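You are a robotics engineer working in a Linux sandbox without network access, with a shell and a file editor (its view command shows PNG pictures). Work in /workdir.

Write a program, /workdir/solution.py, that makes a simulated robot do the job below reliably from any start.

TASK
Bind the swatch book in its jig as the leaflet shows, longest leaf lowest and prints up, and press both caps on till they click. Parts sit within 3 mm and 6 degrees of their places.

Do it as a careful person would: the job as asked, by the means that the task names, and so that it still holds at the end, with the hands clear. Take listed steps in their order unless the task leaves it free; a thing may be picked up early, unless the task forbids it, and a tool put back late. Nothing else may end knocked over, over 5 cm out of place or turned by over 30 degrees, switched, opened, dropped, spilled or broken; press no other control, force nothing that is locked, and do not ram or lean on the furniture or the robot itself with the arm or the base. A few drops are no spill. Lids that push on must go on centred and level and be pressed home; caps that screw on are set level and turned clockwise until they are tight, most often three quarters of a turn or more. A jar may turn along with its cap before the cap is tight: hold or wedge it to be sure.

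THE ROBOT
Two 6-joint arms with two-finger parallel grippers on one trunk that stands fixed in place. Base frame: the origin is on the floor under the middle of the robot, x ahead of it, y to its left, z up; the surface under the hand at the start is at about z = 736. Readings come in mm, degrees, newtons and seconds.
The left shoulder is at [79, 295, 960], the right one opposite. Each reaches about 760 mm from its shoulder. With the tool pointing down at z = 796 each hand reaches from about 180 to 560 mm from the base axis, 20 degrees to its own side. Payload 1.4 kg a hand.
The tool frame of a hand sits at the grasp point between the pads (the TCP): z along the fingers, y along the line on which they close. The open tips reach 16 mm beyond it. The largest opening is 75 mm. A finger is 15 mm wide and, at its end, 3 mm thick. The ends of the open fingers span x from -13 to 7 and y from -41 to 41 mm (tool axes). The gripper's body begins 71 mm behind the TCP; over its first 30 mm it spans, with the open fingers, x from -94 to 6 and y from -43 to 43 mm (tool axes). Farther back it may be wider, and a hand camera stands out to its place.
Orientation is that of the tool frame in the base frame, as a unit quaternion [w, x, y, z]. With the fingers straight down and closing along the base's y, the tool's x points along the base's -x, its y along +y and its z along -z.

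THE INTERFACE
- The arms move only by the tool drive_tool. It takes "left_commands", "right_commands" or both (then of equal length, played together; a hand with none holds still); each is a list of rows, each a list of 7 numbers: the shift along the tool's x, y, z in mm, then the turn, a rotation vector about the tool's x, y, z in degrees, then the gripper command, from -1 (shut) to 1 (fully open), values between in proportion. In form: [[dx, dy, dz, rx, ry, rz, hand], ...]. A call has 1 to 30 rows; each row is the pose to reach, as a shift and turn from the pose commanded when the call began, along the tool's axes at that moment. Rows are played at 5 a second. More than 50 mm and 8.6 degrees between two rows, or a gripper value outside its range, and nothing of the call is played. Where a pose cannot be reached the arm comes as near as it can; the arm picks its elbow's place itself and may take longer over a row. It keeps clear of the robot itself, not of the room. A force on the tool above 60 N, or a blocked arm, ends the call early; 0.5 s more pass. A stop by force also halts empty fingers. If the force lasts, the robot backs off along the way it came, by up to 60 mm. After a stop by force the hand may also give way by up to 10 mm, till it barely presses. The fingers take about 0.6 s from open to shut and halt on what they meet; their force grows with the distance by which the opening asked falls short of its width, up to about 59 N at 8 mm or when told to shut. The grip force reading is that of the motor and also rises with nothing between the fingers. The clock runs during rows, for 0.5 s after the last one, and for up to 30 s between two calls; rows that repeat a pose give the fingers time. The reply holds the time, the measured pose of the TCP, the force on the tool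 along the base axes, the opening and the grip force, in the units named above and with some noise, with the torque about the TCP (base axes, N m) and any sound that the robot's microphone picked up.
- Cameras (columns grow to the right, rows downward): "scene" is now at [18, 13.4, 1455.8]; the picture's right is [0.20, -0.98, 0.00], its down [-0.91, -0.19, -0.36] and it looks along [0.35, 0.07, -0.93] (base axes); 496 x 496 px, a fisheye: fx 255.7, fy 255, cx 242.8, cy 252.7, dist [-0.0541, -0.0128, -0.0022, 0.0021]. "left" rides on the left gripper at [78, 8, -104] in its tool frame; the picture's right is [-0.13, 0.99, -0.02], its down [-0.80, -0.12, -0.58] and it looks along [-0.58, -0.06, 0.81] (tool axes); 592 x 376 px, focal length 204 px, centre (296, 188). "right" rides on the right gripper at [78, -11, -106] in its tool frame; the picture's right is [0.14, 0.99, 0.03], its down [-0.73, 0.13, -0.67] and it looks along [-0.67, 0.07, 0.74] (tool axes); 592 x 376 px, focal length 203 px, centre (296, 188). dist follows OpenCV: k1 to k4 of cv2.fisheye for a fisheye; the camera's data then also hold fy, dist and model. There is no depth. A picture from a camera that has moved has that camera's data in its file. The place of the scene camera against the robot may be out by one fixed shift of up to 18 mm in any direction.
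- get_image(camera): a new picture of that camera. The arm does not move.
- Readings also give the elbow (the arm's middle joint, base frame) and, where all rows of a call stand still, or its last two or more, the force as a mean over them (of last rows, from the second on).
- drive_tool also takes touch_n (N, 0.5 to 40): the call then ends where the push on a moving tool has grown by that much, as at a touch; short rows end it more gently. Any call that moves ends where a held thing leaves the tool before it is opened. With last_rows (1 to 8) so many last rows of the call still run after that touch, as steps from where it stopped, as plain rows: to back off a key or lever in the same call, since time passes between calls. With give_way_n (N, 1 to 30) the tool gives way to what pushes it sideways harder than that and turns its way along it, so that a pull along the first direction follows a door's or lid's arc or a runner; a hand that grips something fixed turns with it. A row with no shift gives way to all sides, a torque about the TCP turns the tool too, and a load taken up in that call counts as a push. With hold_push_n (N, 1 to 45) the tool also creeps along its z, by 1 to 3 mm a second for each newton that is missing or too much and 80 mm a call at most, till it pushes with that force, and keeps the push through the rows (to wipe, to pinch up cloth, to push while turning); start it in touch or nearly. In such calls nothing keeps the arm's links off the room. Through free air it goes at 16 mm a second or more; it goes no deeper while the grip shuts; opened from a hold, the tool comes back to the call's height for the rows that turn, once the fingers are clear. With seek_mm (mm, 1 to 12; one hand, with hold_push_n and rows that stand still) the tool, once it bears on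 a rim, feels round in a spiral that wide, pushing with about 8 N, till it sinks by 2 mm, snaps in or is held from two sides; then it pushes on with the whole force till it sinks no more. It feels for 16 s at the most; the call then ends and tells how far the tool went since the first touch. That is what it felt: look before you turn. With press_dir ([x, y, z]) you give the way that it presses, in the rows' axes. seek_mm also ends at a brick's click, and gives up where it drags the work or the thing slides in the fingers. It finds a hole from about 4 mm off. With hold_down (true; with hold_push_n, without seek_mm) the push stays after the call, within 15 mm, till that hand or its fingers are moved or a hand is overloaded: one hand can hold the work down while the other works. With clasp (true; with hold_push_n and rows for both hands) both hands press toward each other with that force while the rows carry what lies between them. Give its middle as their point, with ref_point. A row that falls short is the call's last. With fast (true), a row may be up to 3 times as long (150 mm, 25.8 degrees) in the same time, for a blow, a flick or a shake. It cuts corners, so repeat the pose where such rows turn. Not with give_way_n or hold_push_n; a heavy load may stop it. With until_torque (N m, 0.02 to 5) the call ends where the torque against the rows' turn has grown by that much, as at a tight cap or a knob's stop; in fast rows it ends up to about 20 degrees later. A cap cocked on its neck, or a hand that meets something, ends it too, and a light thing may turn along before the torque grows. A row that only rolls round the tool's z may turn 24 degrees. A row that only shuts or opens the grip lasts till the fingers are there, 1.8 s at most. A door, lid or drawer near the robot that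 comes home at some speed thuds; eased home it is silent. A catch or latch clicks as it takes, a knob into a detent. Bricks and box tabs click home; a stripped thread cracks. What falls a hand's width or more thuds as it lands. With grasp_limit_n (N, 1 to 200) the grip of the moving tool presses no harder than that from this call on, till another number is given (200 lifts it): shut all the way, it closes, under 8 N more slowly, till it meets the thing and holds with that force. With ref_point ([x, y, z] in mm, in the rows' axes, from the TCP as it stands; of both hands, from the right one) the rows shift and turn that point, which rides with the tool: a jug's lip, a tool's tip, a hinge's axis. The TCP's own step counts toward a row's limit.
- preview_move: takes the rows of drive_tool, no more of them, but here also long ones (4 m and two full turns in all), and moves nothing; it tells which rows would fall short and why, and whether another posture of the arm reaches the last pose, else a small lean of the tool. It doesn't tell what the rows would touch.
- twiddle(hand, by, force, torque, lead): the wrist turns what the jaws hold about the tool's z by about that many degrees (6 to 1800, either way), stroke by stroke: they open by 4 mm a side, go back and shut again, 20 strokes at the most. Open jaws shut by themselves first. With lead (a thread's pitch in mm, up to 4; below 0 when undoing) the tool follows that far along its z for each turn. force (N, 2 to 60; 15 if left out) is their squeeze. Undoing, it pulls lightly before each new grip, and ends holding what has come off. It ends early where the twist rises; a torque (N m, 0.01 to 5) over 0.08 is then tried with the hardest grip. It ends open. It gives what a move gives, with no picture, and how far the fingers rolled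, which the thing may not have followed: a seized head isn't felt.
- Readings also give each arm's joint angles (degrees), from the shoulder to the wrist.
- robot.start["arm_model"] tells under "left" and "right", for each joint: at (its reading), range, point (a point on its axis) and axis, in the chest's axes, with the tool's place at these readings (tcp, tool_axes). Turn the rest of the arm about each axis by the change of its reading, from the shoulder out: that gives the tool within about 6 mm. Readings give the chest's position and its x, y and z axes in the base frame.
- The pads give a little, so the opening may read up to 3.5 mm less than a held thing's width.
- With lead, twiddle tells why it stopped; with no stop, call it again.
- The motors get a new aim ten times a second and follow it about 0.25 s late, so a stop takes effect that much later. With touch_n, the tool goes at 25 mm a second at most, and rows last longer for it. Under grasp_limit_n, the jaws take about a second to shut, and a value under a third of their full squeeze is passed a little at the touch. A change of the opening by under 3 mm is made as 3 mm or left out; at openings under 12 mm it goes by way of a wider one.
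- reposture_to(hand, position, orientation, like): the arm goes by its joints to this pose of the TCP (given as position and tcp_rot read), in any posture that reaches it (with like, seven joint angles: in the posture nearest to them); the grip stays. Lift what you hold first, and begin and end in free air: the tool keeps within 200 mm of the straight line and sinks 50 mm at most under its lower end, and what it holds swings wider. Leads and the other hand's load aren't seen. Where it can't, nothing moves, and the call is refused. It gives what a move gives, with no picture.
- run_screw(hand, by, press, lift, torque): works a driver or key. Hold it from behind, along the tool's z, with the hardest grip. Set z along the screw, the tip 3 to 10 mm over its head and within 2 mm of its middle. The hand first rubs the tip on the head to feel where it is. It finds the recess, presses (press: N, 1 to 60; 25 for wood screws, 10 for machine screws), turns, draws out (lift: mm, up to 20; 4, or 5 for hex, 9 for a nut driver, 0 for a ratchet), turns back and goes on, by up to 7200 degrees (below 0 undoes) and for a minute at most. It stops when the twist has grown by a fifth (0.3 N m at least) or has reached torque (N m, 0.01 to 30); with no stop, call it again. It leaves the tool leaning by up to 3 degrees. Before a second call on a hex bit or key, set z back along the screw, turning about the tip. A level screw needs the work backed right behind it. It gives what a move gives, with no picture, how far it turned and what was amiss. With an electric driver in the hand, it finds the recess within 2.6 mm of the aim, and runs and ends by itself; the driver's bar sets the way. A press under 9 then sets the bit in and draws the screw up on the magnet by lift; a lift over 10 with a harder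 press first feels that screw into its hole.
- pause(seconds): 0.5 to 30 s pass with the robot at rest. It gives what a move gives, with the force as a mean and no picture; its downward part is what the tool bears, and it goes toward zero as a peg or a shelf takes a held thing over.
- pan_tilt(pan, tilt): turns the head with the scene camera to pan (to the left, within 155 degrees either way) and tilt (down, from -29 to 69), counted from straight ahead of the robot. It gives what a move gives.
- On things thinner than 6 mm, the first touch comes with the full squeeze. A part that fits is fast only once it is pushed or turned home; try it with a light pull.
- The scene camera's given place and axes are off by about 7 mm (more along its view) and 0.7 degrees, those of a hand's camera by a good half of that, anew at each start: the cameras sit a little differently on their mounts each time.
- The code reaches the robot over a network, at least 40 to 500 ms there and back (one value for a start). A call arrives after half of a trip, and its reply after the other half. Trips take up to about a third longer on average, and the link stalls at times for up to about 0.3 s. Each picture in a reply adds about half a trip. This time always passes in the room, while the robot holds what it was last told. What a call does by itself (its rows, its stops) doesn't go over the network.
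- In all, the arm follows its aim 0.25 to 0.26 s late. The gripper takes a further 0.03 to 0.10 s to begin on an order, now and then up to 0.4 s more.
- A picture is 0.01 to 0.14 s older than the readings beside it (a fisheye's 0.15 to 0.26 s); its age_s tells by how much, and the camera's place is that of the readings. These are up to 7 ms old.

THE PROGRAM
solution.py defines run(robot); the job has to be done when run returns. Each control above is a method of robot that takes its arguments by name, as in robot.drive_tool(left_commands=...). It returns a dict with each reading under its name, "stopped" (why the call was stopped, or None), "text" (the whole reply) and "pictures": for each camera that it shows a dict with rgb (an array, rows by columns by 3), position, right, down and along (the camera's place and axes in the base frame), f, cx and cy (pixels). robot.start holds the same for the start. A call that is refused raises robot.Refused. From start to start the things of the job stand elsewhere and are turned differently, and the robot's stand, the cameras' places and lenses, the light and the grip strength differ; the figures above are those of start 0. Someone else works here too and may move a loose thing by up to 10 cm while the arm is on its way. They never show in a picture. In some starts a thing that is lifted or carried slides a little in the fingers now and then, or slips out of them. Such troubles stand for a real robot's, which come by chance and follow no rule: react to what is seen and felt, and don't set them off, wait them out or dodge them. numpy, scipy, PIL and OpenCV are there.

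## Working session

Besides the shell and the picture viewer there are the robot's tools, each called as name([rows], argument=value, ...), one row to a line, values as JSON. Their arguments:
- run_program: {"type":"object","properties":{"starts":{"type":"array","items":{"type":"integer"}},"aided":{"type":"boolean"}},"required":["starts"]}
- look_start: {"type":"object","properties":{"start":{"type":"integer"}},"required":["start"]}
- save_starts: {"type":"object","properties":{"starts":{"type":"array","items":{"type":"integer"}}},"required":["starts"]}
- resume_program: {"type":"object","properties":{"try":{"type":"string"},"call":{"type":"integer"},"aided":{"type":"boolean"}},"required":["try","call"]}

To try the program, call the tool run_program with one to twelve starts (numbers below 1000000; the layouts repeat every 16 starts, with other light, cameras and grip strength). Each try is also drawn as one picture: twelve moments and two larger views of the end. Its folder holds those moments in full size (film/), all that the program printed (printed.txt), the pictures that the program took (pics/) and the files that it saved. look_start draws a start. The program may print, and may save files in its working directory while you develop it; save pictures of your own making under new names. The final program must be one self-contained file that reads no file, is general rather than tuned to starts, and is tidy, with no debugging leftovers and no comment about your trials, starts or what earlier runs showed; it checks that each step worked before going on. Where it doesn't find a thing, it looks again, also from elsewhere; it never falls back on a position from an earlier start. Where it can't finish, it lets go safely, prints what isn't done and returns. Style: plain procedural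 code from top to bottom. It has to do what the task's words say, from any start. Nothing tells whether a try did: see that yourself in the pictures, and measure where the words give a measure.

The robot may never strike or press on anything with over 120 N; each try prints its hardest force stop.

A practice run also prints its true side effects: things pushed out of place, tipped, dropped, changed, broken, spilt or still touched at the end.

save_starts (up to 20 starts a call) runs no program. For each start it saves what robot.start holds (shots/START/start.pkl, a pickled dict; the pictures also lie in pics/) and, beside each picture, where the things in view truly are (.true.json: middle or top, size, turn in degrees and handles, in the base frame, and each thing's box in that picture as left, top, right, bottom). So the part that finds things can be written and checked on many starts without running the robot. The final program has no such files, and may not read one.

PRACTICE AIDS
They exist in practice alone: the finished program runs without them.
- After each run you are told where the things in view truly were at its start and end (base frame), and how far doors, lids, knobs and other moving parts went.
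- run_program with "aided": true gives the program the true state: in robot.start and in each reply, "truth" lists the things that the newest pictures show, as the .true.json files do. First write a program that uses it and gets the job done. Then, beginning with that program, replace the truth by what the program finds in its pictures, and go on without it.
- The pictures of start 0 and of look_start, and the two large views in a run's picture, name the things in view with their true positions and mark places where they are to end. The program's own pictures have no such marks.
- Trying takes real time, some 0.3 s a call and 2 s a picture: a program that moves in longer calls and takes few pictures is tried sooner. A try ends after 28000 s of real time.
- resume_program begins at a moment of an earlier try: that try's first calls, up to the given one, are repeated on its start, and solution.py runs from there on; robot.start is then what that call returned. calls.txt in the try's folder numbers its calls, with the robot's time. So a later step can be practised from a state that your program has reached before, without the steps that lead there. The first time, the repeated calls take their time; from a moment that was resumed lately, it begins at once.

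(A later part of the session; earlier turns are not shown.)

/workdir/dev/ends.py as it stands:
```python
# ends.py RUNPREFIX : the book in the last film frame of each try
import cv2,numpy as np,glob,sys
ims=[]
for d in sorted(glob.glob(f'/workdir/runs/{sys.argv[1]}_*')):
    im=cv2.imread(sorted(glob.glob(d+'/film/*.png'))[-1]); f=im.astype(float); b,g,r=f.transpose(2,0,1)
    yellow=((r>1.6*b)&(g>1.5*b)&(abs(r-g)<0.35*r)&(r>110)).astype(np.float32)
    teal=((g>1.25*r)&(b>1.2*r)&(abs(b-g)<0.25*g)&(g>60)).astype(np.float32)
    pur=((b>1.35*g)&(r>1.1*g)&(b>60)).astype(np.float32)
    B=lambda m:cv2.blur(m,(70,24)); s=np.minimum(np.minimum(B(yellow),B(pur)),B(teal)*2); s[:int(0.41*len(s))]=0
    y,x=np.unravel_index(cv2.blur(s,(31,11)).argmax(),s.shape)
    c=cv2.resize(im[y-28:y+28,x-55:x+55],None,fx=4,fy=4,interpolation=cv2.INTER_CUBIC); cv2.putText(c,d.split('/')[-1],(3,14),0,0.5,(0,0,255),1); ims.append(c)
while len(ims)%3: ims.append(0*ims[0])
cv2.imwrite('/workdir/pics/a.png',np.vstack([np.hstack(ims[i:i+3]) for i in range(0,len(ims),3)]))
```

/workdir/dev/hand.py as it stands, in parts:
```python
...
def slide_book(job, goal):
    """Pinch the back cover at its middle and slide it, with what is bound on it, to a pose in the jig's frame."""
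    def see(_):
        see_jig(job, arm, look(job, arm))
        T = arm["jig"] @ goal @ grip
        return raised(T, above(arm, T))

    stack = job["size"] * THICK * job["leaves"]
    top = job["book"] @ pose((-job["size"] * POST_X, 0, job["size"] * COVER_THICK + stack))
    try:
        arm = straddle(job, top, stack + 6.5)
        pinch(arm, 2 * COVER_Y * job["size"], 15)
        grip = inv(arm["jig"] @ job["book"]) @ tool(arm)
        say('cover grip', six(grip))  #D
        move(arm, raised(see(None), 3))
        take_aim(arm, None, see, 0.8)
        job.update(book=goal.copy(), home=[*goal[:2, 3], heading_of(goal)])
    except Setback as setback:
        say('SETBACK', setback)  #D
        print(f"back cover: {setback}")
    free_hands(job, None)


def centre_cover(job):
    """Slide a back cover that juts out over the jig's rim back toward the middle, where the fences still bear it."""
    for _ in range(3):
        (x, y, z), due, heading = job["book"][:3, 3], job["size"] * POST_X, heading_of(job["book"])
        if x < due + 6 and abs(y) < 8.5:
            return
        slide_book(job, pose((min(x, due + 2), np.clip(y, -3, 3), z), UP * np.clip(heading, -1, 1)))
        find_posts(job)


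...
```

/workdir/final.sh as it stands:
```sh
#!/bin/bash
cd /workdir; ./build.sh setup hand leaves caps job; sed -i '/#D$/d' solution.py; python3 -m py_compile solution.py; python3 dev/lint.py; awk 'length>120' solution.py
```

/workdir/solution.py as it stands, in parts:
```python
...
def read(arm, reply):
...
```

```bash
cd /workdir && cp dev/final_089.py solution.py; for d in runs/091_*; do echo "== $d"; grep -E 'BOOK place' $d/printed.txt | cut -c1-150; sed -n '/The book is bound/,$p' $d/printed.txt | grep -E 'BOOK|SETBACK|Not done|cover grip|REPLY' | cut -c1-150; done; grep -E 'REPLY' runs/091_start6008/printed.txt | cut -c1-200
```

```text
== runs/091_start6000
#34 BOOK place [103.4  -0.2   4.    0.    0.    0. ] 1.08 [381.0, 73.0, 764.0]
#990 BOOK [1.2 0.7 0.  0.  0.  0.1] [[380.0, 77.0, 754.0], [385.0, 153.0, 771.0]]
#992 BOOK displace (-4, 9, 0)
#1005 cover grip [-104.     0.1   15.3  179.2    0.1   -1.2]
#1041 BOOK [-0.7  5.9  0.   0.   0.   1.8] [[378.0, 75.0, 754.0], [380.0, 151.0, 771.0]]
#1062 cover grip [-103.9   -0.3   16.2  179.    -0.3   -2.5]
#1097 BOOK [0.6 0.7 0.  0.  0.  0. ] [[379.0, 76.0, 754.0], [384.0, 152.0, 771.0]]
#1099 BOOK back True True
#1099 BOOK displace (5, -6, 0)
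#1112 cover grip [-103.    -0.7   15.4 -180.    -0.1    0.4]
#1130 BOOK [ 3.4 -7.2  0.   0.   0.  -2. ] [[384.0, 79.0, 754.0], [391.0, 155.0, 771.0]]
#1142 cover grip [-103.4    0.3   15.7  177.9   -0.3   -1.8]
#1178 BOOK [ 1.4 -2.2  0.   0.   0.  -0.2] [[382.0, 77.0, 754.0], [387.0, 153.0, 771.0]]
#1180 BOOK back True True
== runs/091_start6001
#34 BOOK place [90.8  0.1  0.   0.   0.  -0. ] 0.946 [465.0, 84.0, 770.0]
#511 BOOK [1.  1.6 0.  0.  0.  0.4] [[463.0, 87.0, 761.0], [458.0, 154.0, 776.0]]
#513 BOOK displace (np.float64(5.0), 0, 0)
#533 cover grip [-91.7  -0.8  16.5 179.4  -0.1   0.2]
#569 BOOK [ 2.7 -0.   0.   0.   0.   0.2] [[464.0, 89.0, 761.0], [459.0, 156.0, 776.0]]
#571 BOOK back True True
== runs/091_start6004
#36 BOOK place [95.4 -0.2  0.   0.   0.  -0.1] 1.01 [488.0, -7.0, 772.0]
#617 BOOK [0.5 2.2 4.  0.  0.  0.9] [[488.0, -5.0, 762.0], [488.0, 66.0, 777.0]]
#619 BOOK displace (np.float64(5.0), 0, 0)
#650 cover grip [-104.1   -0.9   14.2   -0.2  158.9   -1.8]
#695 BOOK [-0.4 -0.6  0.   0.   0.   0.2] [[490.0, -6.0, 762.0], [490.0, 66.0, 777.0]]
#697 BOOK back True True
== runs/091_start6007
#34 BOOK place [89.2 -0.1  0.   0.   0.  -0.1] 0.918 [433.0, -65.0, 754.0]
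#593 BOOK [ 0.3 -0.2  0.   0.   0.  -0.2] [[433.0, -62.0, 745.0], [429.0, 3.0, 759.0]]
#595 BOOK displace (np.float64(5.0), 0, 0)
#608 cover grip [ -89.4    0.7   15.8 -179.9    0.5   -0.5]
#650 BOOK [ 7.5 -0.5  0.   0.   0.  -0.3] [[433.0, -55.0, 745.0], [429.0, 10.0, 759.0]]
#692 cover grip [ -89.     1.    16.3 -179.9   -0.1    0.5]
#736 BOOK [ 2.3  1.1  0.   0.   0.  -0.1] [[432.0, -60.0, 745.0], [428.0, 5.0, 759.0]]
#738 BOOK back True True
== runs/091_start6008
#34 BOOK place [92.3 -0.2  0.   0.   0.  -0.1] 0.946 [471.0, -61.0, 760.0]
#517 BOOK [0.4 1.7 0.  0.  0.  0.5] [[470.0, -59.0, 751.0], [467.0, 9.0, 766.0]]
#519 BOOK displace (np.float64(5.0), 0, 0)
#539 cover grip [-92.9  -0.1  18.  179.6   0.2   3.2]
#570 BOOK [4.  0.7 0.  0.  0.  0.1] [[470.0, -55.0, 751.0], [467.0, 13.0, 766.0]]
#593 cover grip [-92.7   0.3  16.9 179.8   0.3   1.4]
#639 BOOK [4.3 0.6 0.  0.  0.  0.3] [[470.0, -55.0, 751.0], [467.0, 13.0, 766.0]]
#681 cover grip [-99.3  -1.2  16.7  -0.  168.5  -0.9]
#726 BOOK [ 2.7 -1.5  0.   0.   0.  -0.1] [[472.0, -56.0, 751.0], [469.0, 11.0, 766.0]]
#749 cover grip [-84.4   0.6  19.1 172.6  -0.7 -48.1]
#780 BOOK [0.7 0.  0.  0.  0.  0. ] [[471.0, -59.0, 751.0], [468.0, 9.0, 766.0]]
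#782 BOOK back True True
== runs/091_start6011
#35 BOOK place [93.  -8.4  4.   0.   0.  -5.7] 1.08 [484.0, 0.0, 776.0]
#580 BOOK [-0.5 -4.8  0.   0.   0.  -0.9] [[488.0, 1.0, 766.0], [499.0, 75.0, 783.0]]
#606 cover grip [-100.4    0.1   17.    -0.  -175.7   -0.1]
#648 BOOK [ 0.1 -3.9  0.   0.   0.  -0.6] [[487.0, 2.0, 766.0], [497.0, 76.0, 783.0]]
#681 cover grip [-106.7    2.7   16.3   -0.5  170.4   -0.9]
#726 BOOK [ 5.5 -3.   0.   0.   0.   0.3] [[488.0, 7.0, 766.0], [498.0, 80.0, 783.0]]
#747 cover grip [ -98.7   -0.4   18.1    0.4 -165.5   -2. ]
#790 BOOK [ 3.3 -1.9  0.   0.   0.   0. ] [[486.0, 5.0, 766.0], [496.0, 78.0, 783.0]]
#824 cover grip [ -95.4    0.6   14.3 -174.9   -0.7   34.5]
#864 BOOK [-2.2 -1.2  0.   0.   0.  -0.7] [[485.0, 0.0, 766.0], [495.0, 73.0, 783.0]]
#866 BOOK displace (-4, 9, 0)
#888 cover grip [-100.2   -0.1   17.4    0.2 -175.7    0.1]
#931 BOOK [-1.6  4.7  0.   0.   0.   1.2] [[482.0, 1.0, 766.0], [490.0, 75.0, 783.0]]
#952 cover grip [ -99.6    0.3   18.3   -0.  -170.1    2.7]
#983 BOOK [-0.3  0.5  0.   0.   0.  -0. ] [[484.0, 2.0, 766.0], [494.0, 75.0, 783.0]]
#985 BOOK back True True
#985 BOOK displace (5, -6, 0)
#1019 cover grip [-100.5   -0.9   15.8   -0.4 -174.1    1.3]
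#1045 BOOK [ 5.4 -5.3  0.   0.   0.  -1.9] [[487.0, 7.0, 766.0], [499.0, 80.0, 783.0]]
#1071 cover grip [-100.6   -0.1   17.6   -0.1 -176.1    0.3]
#1105 BOOK [ 1.7 -1.1  0.   0.   0.  -0.2] [[486.0, 4.0, 766.0], [495.0, 77.0, 783.0]]
#1107 BOOK back True True
== runs/091_start6014
#35 BOOK place [101.4  -0.2   4.    0.    0.    0.1] 1.05 [475.0, -11.0, 765.0]
#658 BOOK [0.1 0.6 0.  0.  0.  0.2] [[474.0, -8.0, 754.0], [479.0, 66.0, 771.0]]
#660 BOOK displace (-4, 9, 0)
#700 SETBACK the grip missed
#716 BOOK [0.4 0.4 0.  0.  0.  0.8] [[474.0, -8.0, 754.0], [479.0, 66.0, 771.0]]
#735 BOOK back True True
#735 BOOK displace (5, -6, 0)
#778 cover grip [-102.1    0.2   17.8   -0.6  177.4   -4.9]
#823 BOOK [ 3.8 -2.9  0.   0.   0.  -1.3] [[474.0, -5.0, 754.0], [481.0, 69.0, 771.0]]
#861 cover grip [-103.1    0.9   17.5   -0.5  176.    -6.2]
#906 BOOK [ 4.6 -0.1  0.   0.   0.  -0.1] [[474.0, -3.0, 754.0], [479.0, 71.0, 771.0]]
#934 cover grip [-95.1  -0.6  19.7 176.   -0.5 -36.3]
#936 REPLY ['stopped in row 5 (left hand): the held thing left the tool; the commanded pose is now the measured one']
#936 SETBACK stopped in row 5 (left hand): the held thing left the tool; the commanded pose is now the measured one
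#949 BOOK [ 4.5 -0.1  0.   0.   0.  -0.3] [[477.0, -4.0, 754.0], [480.0, 70.0, 771.0]]
#968 cover grip [ -95.6    0.7   17.4   -0.4 -156.9    0.9]
#1010 BOOK [ 3.3 -0.6  0.   0.   0.   0.1] [[478.0, -5.0, 754.0], [481.0, 69.0, 771.0]]
#1012 BOOK back True True
== runs/091_start6015
#78 BOOK place [106.2   2.5   4.    0.    0.    0.9] 1.07 [539.0, -115.0, 762.0]
#798 BOOK [-0.2  0.   0.   0.   0.   0. ] [[538.0, -112.0, 751.0], [545.0, -37.0, 768.0]]
#800 BOOK displace (-4, 9, 0)
#823 cover grip [-103.6    0.    16.3  179.8    0.2    1.2]
#858 BOOK [-2.8  7.5  0.   0.   0.   1.6] [[534.0, -115.0, 751.0], [538.0, -39.0, 768.0]]
#881 cover grip [-103.5    0.4   14.5 -180.     0.1   -0.9]
#917 BOOK [-1.9  0.3  0.   0.   0.   0.1] [[538.0, -114.0, 751.0], [545.0, -39.0, 768.0]]
#919 BOOK back True True
#919 BOOK displace (5, -6, 0)
#960 cover grip [-103.9   -1.1   19.3 -178.9    0.5   -5.5]
#996 BOOK [-1.5 -0.6  0.   0.   0.  -0.6] [[542.0, -114.0, 751.0], [546.0, -39.0, 768.0]]
#1023 BOOK back True True
#405 REPLY ['heard: snap']
#502 REPLY ['heard: snap', 'stopped in row 5 (left hand): the force on the tool passed its limit at 60 N (the readings are from after the stop); the commanded pose is now the measured one']
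```

```bash
cd /workdir && sed -i 's/job.update(book=goal.copy(), home=\[\*goal\[:2, 3\], heading_of(goal)\])/job.update(book=goal.copy(), home=[*goal[:2, 3], heading_of(goal)], tried=[])/' dev/hand.py && ./final.sh; grep -n -E 'say\(|#D|pickle|TRUTH|checkpoint' solution.py; cp solution.py dev/final_092.py; diff dev/final_089.py solution.py
```

```text
unused set()
long [] 2030 lines
1295a1296,1316
> def slide_book(job, goal):
>     """Pinch the back cover at its middle and slide it, with what is bound on it, to a pose in the jig's frame."""
>     def see(_):
>         see_jig(job, arm, look(job, arm))
>         T = arm["jig"] @ goal @ grip
>         return raised(T, above(arm, T))
> 
>     stack = job["size"] * THICK * job["leaves"]
>     top = job["book"] @ pose((-job["size"] * POST_X, 0, job["size"] * COVER_THICK + stack))
>     try:
>         arm = straddle(job, top, stack + 6.5)
>         pinch(arm, 2 * COVER_Y * job["size"], 15)
>         grip = inv(arm["jig"] @ job["book"]) @ tool(arm)
>         move(arm, raised(see(None), 3))
>         take_aim(arm, None, see, 0.8)
>         job.update(book=goal.copy(), home=[*goal[:2, 3], heading_of(goal)], tried=[])
>     except Setback as setback:
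>         print(f"back cover: {setback}")
>     free_hands(job, None)
> 
> 
1299,1300c1320
<         middle = pose((-job["size"] * POST_X, 0, job["size"] * COVER_THICK))
<         (x, y, z), due = job["book"][:3, 3], job["size"] * POST_X
---
>         (x, y, z), due, heading = job["book"][:3, 3], job["size"] * POST_X, heading_of(job["book"])
1303,1310c1323
<         goal = pose((min(x, due + 2), np.clip(y, -3, 3), z), UP * np.clip(heading_of(job["book"]), -1, 1))
<         try:
<             arm = straddle(job, job["book"] @ middle, 6.5)
<             pinch(arm, 2 * COVER_Y * job["size"], 15)
<             move(arm, raised(arm["jig"] @ goal @ inv(arm["jig"] @ job["book"]) @ tool(arm), 3))
<         except Setback as setback:
<             print(f"back cover: {setback}")
<         free_hands(job, None)
---
>         slide_book(job, pose((min(x, due + 2), np.clip(y, -3, 3), z), UP * np.clip(heading, -1, 1)))
1966a1980,1994
> def put_book_back(job, place):
>     """Whether the bound book lies where its back cover lay, after sliding it back as often as it takes."""
>     job["tried"], marks = [], [(0, 0, 0), (-POST_X, 0, 0)]
>     for tolerance in 3, 3, 3, 3.5, 4:
>         try:
>             askew(job)
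>             if max(norm(gap[:2]) for gap in put(job["book"], marks) - put(place, marks)) < tolerance:
>                 return True
>             slide_book(job, place)
>             sits_on_post(job, 1)
>         except Setback as setback:
>             print(f"putting the book back: {setback}")
>     return False
> 
> 
1986a2015
>         place = job["book"].copy()
1992a2022,2023
>         if not put_book_back(job, place):
>             print("Not done: the book lies off its place in the jig.")
```

run_program(starts=[8000,8004,8011,8014,8015,8001,8002,8003,8005,8008,8012,8013])

```text
start 8000: the program ran to its end; ended at 1561 s after 971 calls; force stops 0; side effects: none; picture: runs/092_start8000/film.png
truly, at the start (base frame, mm): floral swatch leaf middle [366.0, 336.0, 757.0], turned -69.0 degrees; striped swatch leaf middle [312.0, -209.0, 758.0], turned 80.0 degrees; spotted swatch leaf middle [452.0, 369.0, 753.0], turned -70.0 degrees; zigzag swatch leaf middle [281.0, 303.0, 741.0], turned -69.0 degrees; title cover middle [419.0, -199.0, 758.0], turned 99.0 degrees; post cap middle [290.0, -21.0, 744.0], turned -54.0 degrees; post cap middle [566.0, -248.0, 744.0], turned 26.0 degrees; short leaf rest middle [377.0, -206.0, 746.0], turned -83.0 degrees; back cover middle [381.0, 73.0, 764.0], turned -93.0 degrees; long leaf rest middle [405.0, 380.0, 745.0], turned -20.0 degrees; leaflet middle [716.0, 136.0, 864.0], turned -108.0 degrees
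truly, at the end (base frame, mm): floral swatch leaf middle [380.0, 77.0, 753.0], turned -93.0 degrees; striped swatch leaf middle [382.0, 96.0, 758.0], turned -93.0 degrees; spotted swatch leaf middle [383.0, 115.0, 762.0], turned -93.0 degrees; zigzag swatch leaf middle [383.0, 134.0, 766.0], turned -94.0 degrees; title cover middle [385.0, 153.0, 770.0], turned -93.0 degrees; long leaf rest middle [399.0, 381.0, 745.0], turned -19.0 degrees; short leaf rest middle [377.0, -206.0, 746.0], turned -83.0 degrees
looking at the jig: the arm fell short
striped leaf: not where it was expected
The book is bound, and both caps have clicked.

start 8004: the program ran to its end; ended at 1423 s after 597 calls; force stops 0; side effects: none; picture: runs/092_start8004/film.png
truly, at the start (base frame, mm): floral swatch leaf middle [495.0, 236.0, 767.0], turned -95.0 degrees; striped swatch leaf middle [393.0, -297.0, 768.0], turned 93.0 degrees; spotted swatch leaf middle [590.0, 228.0, 767.0], turned -95.0 degrees; zigzag swatch leaf middle [394.0, 226.0, 767.0], turned -91.0 degrees; title cover middle [482.0, -295.0, 768.0], turned -87.0 degrees; post cap middle [417.0, -444.0, 752.0], turned 65.0 degrees; post cap middle [551.0, -132.0, 752.0], turned -157.0 degrees; short leaf rest middle [439.0, -295.0, 755.0], turned -87.0 degrees; long leaf rest middle [495.0, 236.0, 755.0], turned -95.0 degrees
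truly, at the end (base frame, mm): floral swatch leaf middle [488.0, -4.0, 762.0], turned -91.0 degrees; striped swatch leaf middle [487.0, 13.0, 766.0], turned -91.0 degrees; spotted swatch leaf middle [488.0, 31.0, 770.0], turned -91.0 degrees; zigzag swatch leaf middle [489.0, 49.0, 774.0], turned -91.0 degrees; title cover middle [489.0, 67.0, 778.0], turned -90.0 degrees; post cap middle [503.0, 92.0, 788.0], turned -93.0 degrees; post cap middle [475.0, 92.0, 788.0], turned -142.0 degrees; short leaf rest middle [439.0, -295.0, 755.0], turned -87.0 degrees; long leaf rest middle [495.0, 236.0, 755.0], turned -95.0 degrees
The book is bound, and both caps have clicked.

start 8011: the program ran to its end; ended at 1568 s after 742 calls; force stops 0; side effects: none; picture: runs/092_start8011/film.png
truly, at the start (base frame, mm): floral swatch leaf middle [490.0, 263.0, 771.0], turned -67.0 degrees; striped swatch leaf middle [450.0, -300.0, 771.0], turned 111.0 degrees; spotted swatch leaf middle [572.0, 298.0, 771.0], turned -67.0 degrees; zigzag swatch leaf middle [394.0, 239.0, 771.0], turned -80.0 degrees; title cover middle [539.0, -267.0, 771.0], turned -56.0 degrees; post cap middle [351.0, 10.0, 756.0], turned -2.0 degrees; post cap middle [754.0, -247.0, 756.0], turned 69.0 degrees; short leaf rest middle [494.0, -284.0, 759.0], turned -69.0 degrees; long leaf rest middle [490.0, 263.0, 759.0], turned -67.0 degrees
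truly, at the end (base frame, mm): floral swatch leaf middle [485.0, 2.0, 766.0], turned -97.0 degrees; striped swatch leaf middle [487.0, 21.0, 770.0], turned -98.0 degrees; spotted swatch leaf middle [490.0, 39.0, 774.0], turned -97.0 degrees; zigzag swatch leaf middle [492.0, 57.0, 778.0], turned -97.0 degrees; title cover middle [495.0, 76.0, 783.0], turned -97.0 degrees; post cap middle [483.0, 104.0, 793.0], turned -132.0 degrees; post cap middle [512.0, 100.0, 793.0], turned -92.0 degrees; short leaf rest middle [487.0, -288.0, 759.0], turned -69.0 degrees; long leaf rest middle [496.0, 267.0, 759.0], turned -66.0 degrees
cap: not where it was expected
The book is bound, and both caps have clicked.

start 8014: the program ran to its end; ended at 1280 s after 671 calls; force stops 0; side effects: none; picture: runs/092_start8014/film.png
truly, at the start (base frame, mm): floral swatch leaf middle [455.0, 244.0, 760.0], turned -62.0 degrees; striped swatch leaf middle [386.0, -241.0, 760.0], turned 82.0 degrees; spotted swatch leaf middle [539.0, 289.0, 760.0], turned -62.0 degrees; zigzag swatch leaf middle [371.0, 199.0, 760.0], turned -62.0 degrees; title cover middle [471.0, -255.0, 760.0], turned -99.0 degrees; post cap middle [304.0, -202.0, 744.0], turned 29.0 degrees; post cap middle [412.0, 95.0, 744.0], turned -7.0 degrees; back cover middle [475.0, -11.0, 765.0], turned -93.0 degrees; short leaf rest middle [430.0, -247.0, 747.0], turned -98.0 degrees; long leaf rest middle [455.0, 244.0, 748.0], turned -62.0 degrees
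truly, at the end (base frame, mm): floral swatch leaf middle [476.0, -8.0, 754.0], turned -93.0 degrees; striped swatch leaf middle [476.0, 10.0, 759.0], turned -93.0 degrees; spotted swatch leaf middle [477.0, 29.0, 763.0], turned -93.0 degrees; zigzag swatch leaf middle [478.0, 48.0, 767.0], turned -92.0 degrees; title cover middle [480.0, 66.0, 771.0], turned -92.0 degrees; post cap middle [495.0, 92.0, 782.0], turned 45.0 degrees; post cap middle [465.0, 93.0, 782.0], turned 40.0 degrees; long leaf rest middle [455.0, 244.0, 748.0], turned -62.0 degrees; short leaf rest middle [430.0, -247.0, 747.0], turned -98.0 degrees
title cover: not where it was expected
The book is bound, and both caps have clicked.

start 8015: the program ran to its end; ended at 1429 s after 692 calls; force stops 0; side effects: none; picture: runs/092_start8015/film.png
truly, at the start (base frame, mm): floral swatch leaf middle [529.0, 156.0, 757.0], turned -70.0 degrees; striped swatch leaf middle [421.0, -378.0, 757.0], turned 73.0 degrees; spotted swatch leaf middle [613.0, 187.0, 757.0], turned -70.0 degrees; zigzag swatch leaf middle [444.0, 126.0, 757.0], turned -70.0 degrees; title cover middle [510.0, -408.0, 757.0], turned -108.0 degrees; post cap middle [389.0, -105.0, 741.0], turned -170.0 degrees; back cover middle [530.0, -109.0, 762.0], turned -93.0 degrees; short leaf rest middle [465.0, -391.0, 744.0], turned -107.0 degrees; long leaf rest middle [529.0, 156.0, 744.0], turned -70.0 degrees
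truly, at the end (base frame, mm): floral swatch leaf middle [539.0, -113.0, 751.0], turned -95.0 degrees; striped swatch leaf middle [541.0, -94.0, 755.0], turned -94.0 degrees; spotted swatch leaf middle [542.0, -76.0, 760.0], turned -95.0 degrees; zigzag swatch leaf middle [544.0, -57.0, 764.0], turned -94.0 degrees; title cover middle [545.0, -38.0, 768.0], turned -95.0 degrees; short leaf rest middle [465.0, -391.0, 744.0], turned -107.0 degrees
The book is bound, and both caps have clicked.

start 8001: the program ran to its end; ended at 1113 s after 527 calls; force stops 0; side effects: none; picture: runs/092_start8001/film.png
truly, at the start (base frame, mm): floral swatch leaf middle [445.0, 367.0, 772.0], turned -82.0 degrees; striped swatch leaf middle [531.0, -214.0, 771.0], turned 94.0 degrees; spotted swatch leaf middle [536.0, 379.0, 772.0], turned -82.0 degrees; zigzag swatch leaf middle [354.0, 354.0, 772.0], turned -82.0 degrees; title cover middle [616.0, -205.0, 771.0], turned 96.0 degrees; post cap middle [529.0, 51.0, 755.0], turned 79.0 degrees; post cap middle [348.0, -33.0, 755.0], turned -95.0 degrees; long leaf rest middle [445.0, 367.0, 759.0], turned -82.0 degrees; short leaf rest middle [574.0, -211.0, 759.0], turned -86.0 degrees
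truly, at the end (base frame, mm): floral swatch leaf middle [464.0, 87.0, 761.0], turned -85.0 degrees; striped swatch leaf middle [463.0, 105.0, 765.0], turned -85.0 degrees; spotted swatch leaf middle [462.0, 121.0, 769.0], turned -85.0 degrees; zigzag swatch leaf middle [459.0, 137.0, 772.0], turned -85.0 degrees; title cover middle [458.0, 154.0, 776.0], turned -85.0 degrees; post cap middle [443.0, 176.0, 785.0], turned -80.0 degrees; long leaf rest middle [453.0, 368.0, 759.0], turned -83.0 degrees
The book is bound, and both caps have clicked.

start 8002: the program ran to its end; ended at 1120 s after 912 calls; force stops 0; side effects: none; picture: runs/092_start8002/film.png
truly, at the start (base frame, mm): floral swatch leaf middle [289.0, 464.0, 757.0], turned -73.0 degrees; striped swatch leaf middle [372.0, -198.0, 759.0], turned 75.0 degrees; spotted swatch leaf middle [375.0, 491.0, 754.0], turned -73.0 degrees; zigzag swatch leaf middle [202.0, 438.0, 750.0], turned -75.0 degrees; title cover middle [465.0, -223.0, 759.0], turned 68.0 degrees; post cap middle [443.0, 72.0, 744.0], turned -15.0 degrees; post cap middle [281.0, 13.0, 744.0], turned 123.0 degrees; long leaf rest middle [346.0, 455.0, 746.0], turned -108.0 degrees; short leaf rest middle [417.0, -210.0, 747.0], turned -105.0 degrees; back cover middle [371.0, 123.0, 760.0], turned -83.0 degrees; leaflet middle [718.0, 143.0, 877.0], turned -76.0 degrees
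truly, at the end (base frame, mm): floral swatch leaf middle [369.0, 126.0, 750.0], turned -84.0 degrees; striped swatch leaf middle [367.0, 143.0, 754.0], turned -84.0 degrees; spotted swatch leaf middle [367.0, 161.0, 758.0], turned -82.0 degrees; zigzag swatch leaf middle [364.0, 178.0, 762.0], turned -84.0 degrees; title cover middle [362.0, 196.0, 766.0], turned -84.0 degrees; long leaf rest middle [344.0, 459.0, 746.0], turned -110.0 degrees; short leaf rest middle [416.0, -210.0, 747.0], turned -105.0 degrees
The book is bound, and both caps have clicked.

start 8003: the program ran to its end; ended at 1337 s after 792 calls; force stops 0; side effects: none; picture: runs/092_start8003/film.png
truly, at the start (base frame, mm): floral swatch leaf middle [348.0, 452.0, 769.0], turned -90.0 degrees; striped swatch leaf middle [431.0, -168.0, 766.0], turned 96.0 degrees; spotted swatch leaf middle [441.0, 451.0, 769.0], turned -90.0 degrees; zigzag swatch leaf middle [255.0, 456.0, 769.0], turned -112.0 degrees; title cover middle [507.0, -180.0, 766.0], turned 77.0 degrees; post cap middle [336.0, -68.0, 752.0], turned -131.0 degrees; post cap middle [501.0, -87.0, 752.0], turned 106.0 degrees; back cover middle [415.0, 135.0, 768.0], turned -83.0 degrees; long leaf rest middle [348.0, 452.0, 756.0], turned -90.0 degrees; short leaf rest middle [466.0, -172.0, 755.0], turned -103.0 degrees
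truly, at the end (base frame, mm): floral swatch leaf middle [414.0, 138.0, 758.0], turned -83.0 degrees; striped swatch leaf middle [412.0, 155.0, 762.0], turned -83.0 degrees; spotted swatch leaf middle [410.0, 171.0, 766.0], turned -83.0 degrees; zigzag swatch leaf middle [408.0, 188.0, 770.0], turned -83.0 degrees; title cover middle [406.0, 204.0, 774.0], turned -83.0 degrees; long leaf rest middle [351.0, 449.0, 756.0], turned -90.0 degrees
looking at the jig: the arm fell short
The book is bound, and both caps have clicked.

start 8005: the program ran to its end; ended at 1284 s after 843 calls; force stops 0; side effects: none; picture: runs/092_start8005/film.png
truly, at the start (base frame, mm): floral swatch leaf middle [328.0, 395.0, 759.0], turned -92.0 degrees; striped swatch leaf middle [291.0, -244.0, 758.0], turned 78.0 degrees; spotted swatch leaf middle [424.0, 392.0, 759.0], turned -92.0 degrees; zigzag swatch leaf middle [234.0, 398.0, 759.0], turned -110.0 degrees; title cover middle [374.0, -262.0, 758.0], turned 90.0 degrees; post cap middle [619.0, -208.0, 743.0], turned -4.0 degrees; post cap middle [529.0, 33.0, 743.0], turned -134.0 degrees; back cover middle [390.0, 52.0, 759.0], turned -85.0 degrees; long leaf rest middle [328.0, 395.0, 747.0], turned -92.0 degrees; short leaf rest middle [334.0, -253.0, 746.0], turned -102.0 degrees; leaflet middle [685.0, 116.0, 870.0], turned -90.0 degrees
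truly, at the end (base frame, mm): floral swatch leaf middle [389.0, 55.0, 749.0], turned -85.0 degrees; striped swatch leaf middle [388.0, 72.0, 753.0], turned -85.0 degrees; spotted swatch leaf middle [386.0, 90.0, 757.0], turned -85.0 degrees; zigzag swatch leaf middle [385.0, 107.0, 761.0], turned -85.0 degrees; title cover middle [383.0, 124.0, 765.0], turned -85.0 degrees; long leaf rest middle [328.0, 395.0, 747.0], turned -92.0 degrees; short leaf rest middle [334.0, -253.0, 746.0], turned -102.0 degrees
cap: not where it was expected
The book is bound, and both caps have clicked.

start 8008: the program ran to its end; ended at 1755 s after 667 calls; force stops 0; side effects: none; picture: runs/092_start8008/film.png
truly, at the start (base frame, mm): floral swatch leaf middle [493.0, 255.0, 761.0], turned -102.0 degrees; striped swatch leaf middle [477.0, -331.0, 760.0], turned 72.0 degrees; spotted swatch leaf middle [577.0, 237.0, 761.0], turned -102.0 degrees; zigzag swatch leaf middle [409.0, 274.0, 761.0], turned -102.0 degrees; title cover middle [556.0, -381.0, 760.0], turned -131.0 degrees; post cap middle [582.0, -497.0, 745.0], turned -155.0 degrees; post cap middle [548.0, -194.0, 745.0], turned -3.0 degrees; long leaf rest middle [493.0, 255.0, 748.0], turned -102.0 degrees; short leaf rest middle [519.0, -355.0, 748.0], turned -126.0 degrees
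truly, at the end (base frame, mm): floral swatch leaf middle [470.0, -60.0, 751.0], turned -88.0 degrees; striped swatch leaf middle [469.0, -43.0, 755.0], turned -89.0 degrees; spotted swatch leaf middle [469.0, -25.0, 758.0], turned -88.0 degrees; zigzag swatch leaf middle [469.0, -9.0, 762.0], turned -88.0 degrees; title cover middle [469.0, 8.0, 766.0], turned -87.0 degrees; post cap middle [481.0, 32.0, 776.0], turned 72.0 degrees; post cap middle [454.0, 31.0, 776.0], turned 0.0 degrees; short leaf rest middle [521.0, -355.0, 748.0], turned -129.0 degrees; long leaf rest middle [493.0, 255.0, 748.0], turned -102.0 degrees
cap: not where it was expected
The book is bound, and both caps have clicked.

start 8012: the program ran to its end; ended at 1362 s after 592 calls; force stops 0; side effects: none; picture: runs/092_start8012/film.png
truly, at the start (base frame, mm): floral swatch leaf middle [509.0, 392.0, 766.0], turned -72.0 degrees; striped swatch leaf middle [365.0, -257.0, 767.0], turned 87.0 degrees; spotted swatch leaf middle [599.0, 421.0, 766.0], turned -72.0 degrees; zigzag swatch leaf middle [418.0, 362.0, 760.0], turned -72.0 degrees; title cover middle [453.0, -257.0, 767.0], turned 85.0 degrees; post cap middle [464.0, -374.0, 751.0], turned 77.0 degrees; post cap middle [485.0, -107.0, 751.0], turned -79.0 degrees; short leaf rest middle [410.0, -259.0, 755.0], turned -93.0 degrees; long leaf rest middle [521.0, 373.0, 754.0], turned -52.0 degrees
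truly, at the end (base frame, mm): floral swatch leaf middle [481.0, 44.0, 757.0], turned -94.0 degrees; striped swatch leaf middle [483.0, 62.0, 761.0], turned -93.0 degrees; spotted swatch leaf middle [485.0, 79.0, 765.0], turned -94.0 degrees; zigzag swatch leaf middle [485.0, 97.0, 769.0], turned -94.0 degrees; title cover middle [487.0, 114.0, 773.0], turned -94.0 degrees; post cap middle [474.0, 140.0, 783.0], turned 76.0 degrees; post cap middle [502.0, 138.0, 783.0], turned 120.0 degrees; short leaf rest middle [410.0, -259.0, 755.0], turned -93.0 degrees; long leaf rest middle [518.0, 371.0, 754.0], turned -52.0 degrees
The book is bound, and both caps have clicked.

start 8013: the program ran to its end; ended at 1671 s after 786 calls; force stops 0; side effects: none; picture: runs/092_start8013/film.png
truly, at the start (base frame, mm): floral swatch leaf middle [538.0, 334.0, 767.0], turned -68.0 degrees; striped swatch leaf middle [493.0, -352.0, 766.0], turned 100.0 degrees; spotted swatch leaf middle [624.0, 369.0, 767.0], turned -68.0 degrees; zigzag swatch leaf middle [430.0, 289.0, 767.0], turned -49.0 degrees; title cover middle [575.0, -346.0, 766.0], turned 117.0 degrees; post cap middle [578.0, -81.0, 752.0], turned -166.0 degrees; post cap middle [524.0, -201.0, 752.0], turned -107.0 degrees; short leaf rest middle [538.0, -362.0, 755.0], turned -63.0 degrees; long leaf rest middle [538.0, 334.0, 755.0], turned -68.0 degrees
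truly, at the end (base frame, mm): floral swatch leaf middle [529.0, 7.0, 758.0], turned -93.0 degrees; striped swatch leaf middle [531.0, 24.0, 761.0], turned -93.0 degrees; spotted swatch leaf middle [532.0, 41.0, 765.0], turned -92.0 degrees; zigzag swatch leaf middle [533.0, 58.0, 769.0], turned -92.0 degrees; title cover middle [534.0, 75.0, 773.0], turned -92.0 degrees; post cap middle [548.0, 99.0, 783.0], turned -124.0 degrees; post cap middle [521.0, 100.0, 783.0], turned -107.0 degrees; short leaf rest middle [535.0, -362.0, 755.0], turned -64.0 degrees; long leaf rest middle [536.0, 331.0, 755.0], turned -67.0 degrees
floral leaf: the grip missed
The book is bound, and both caps have clicked.
```

```bash
cd /workdir && python3 dev/ends.py 092; cmp solution.py dev/final_092.py && cmp solution.py runs/092_start8013/solution.py && echo same; grep -n -E 'open\(|truth|np\.load|imread|imwrite' solution.py
```

```text
same
```

View /workdir/pics/a.png

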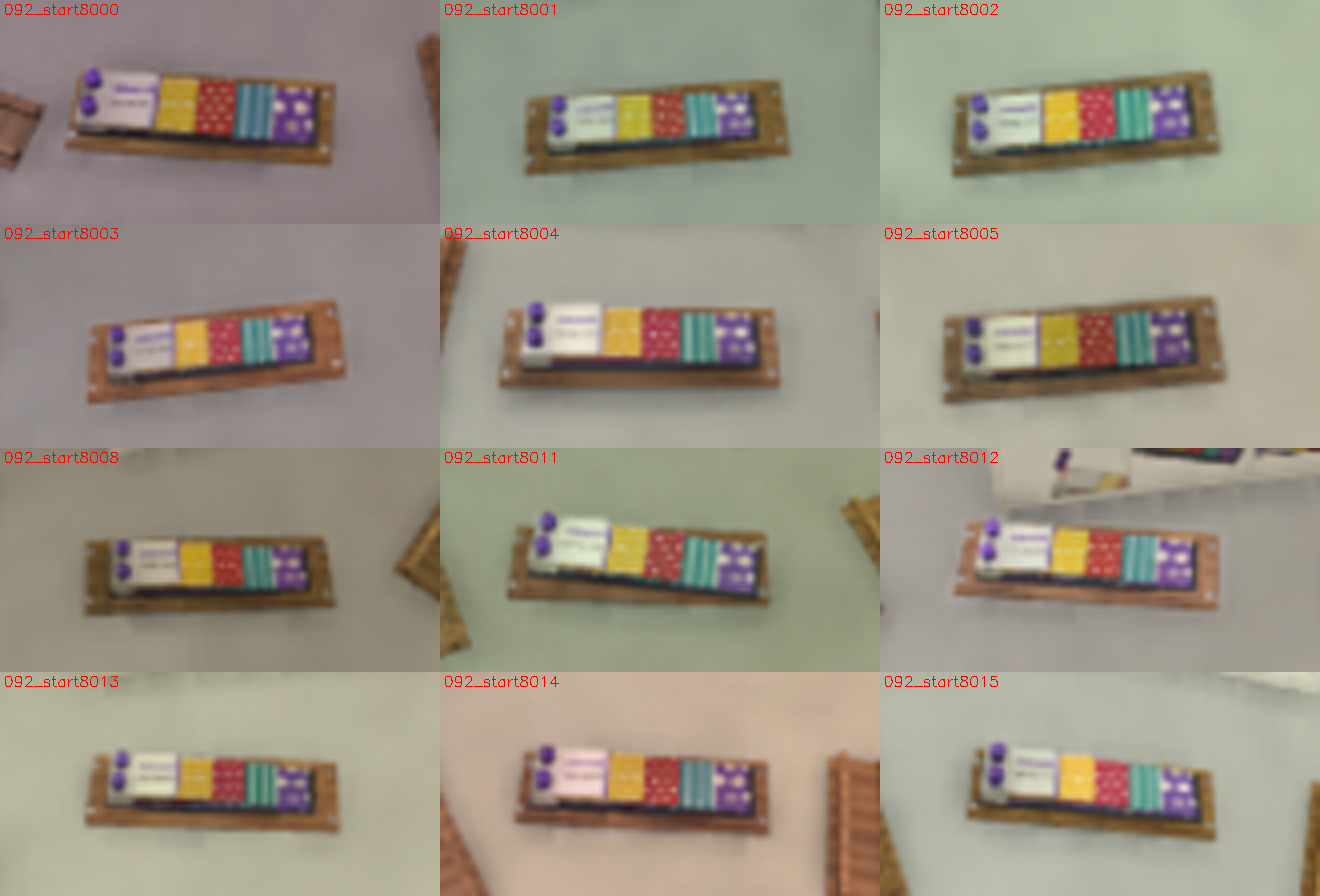

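```bash
cd /workdir && python3 - <<'E'
p='dev/hand.py'; s=open(p).read()
s=s.replace('''"""Slide a back cover that juts out over the jig's rim back toward the middle, where the fences still bear it."""''','''"""Slide a back cover that lies askew or juts out toward the jig's middle, where the fences still bear it."""''')
s=s.replace('if x < due + 6 and abs(y) < 8.5:','if x < due + 6 and abs(y) < 8.5 and abs(heading) < 3:')
open(p,'w').write(s)
E
./final.sh; cp solution.py dev/final_093.py; diff dev/final_092.py solution.py
```

```text
unused set()
long [] 2030 lines
1318c1318
<     """Slide a back cover that juts out over the jig's rim back toward the middle, where the fences still bear it."""
---
>     """Slide a back cover that lies askew or juts out toward the jig's middle, where the fences still bear it."""
1321c1321
<         if x < due + 6 and abs(y) < 8.5:
---
>         if x < due + 6 and abs(y) < 8.5 and abs(heading) < 3:
```

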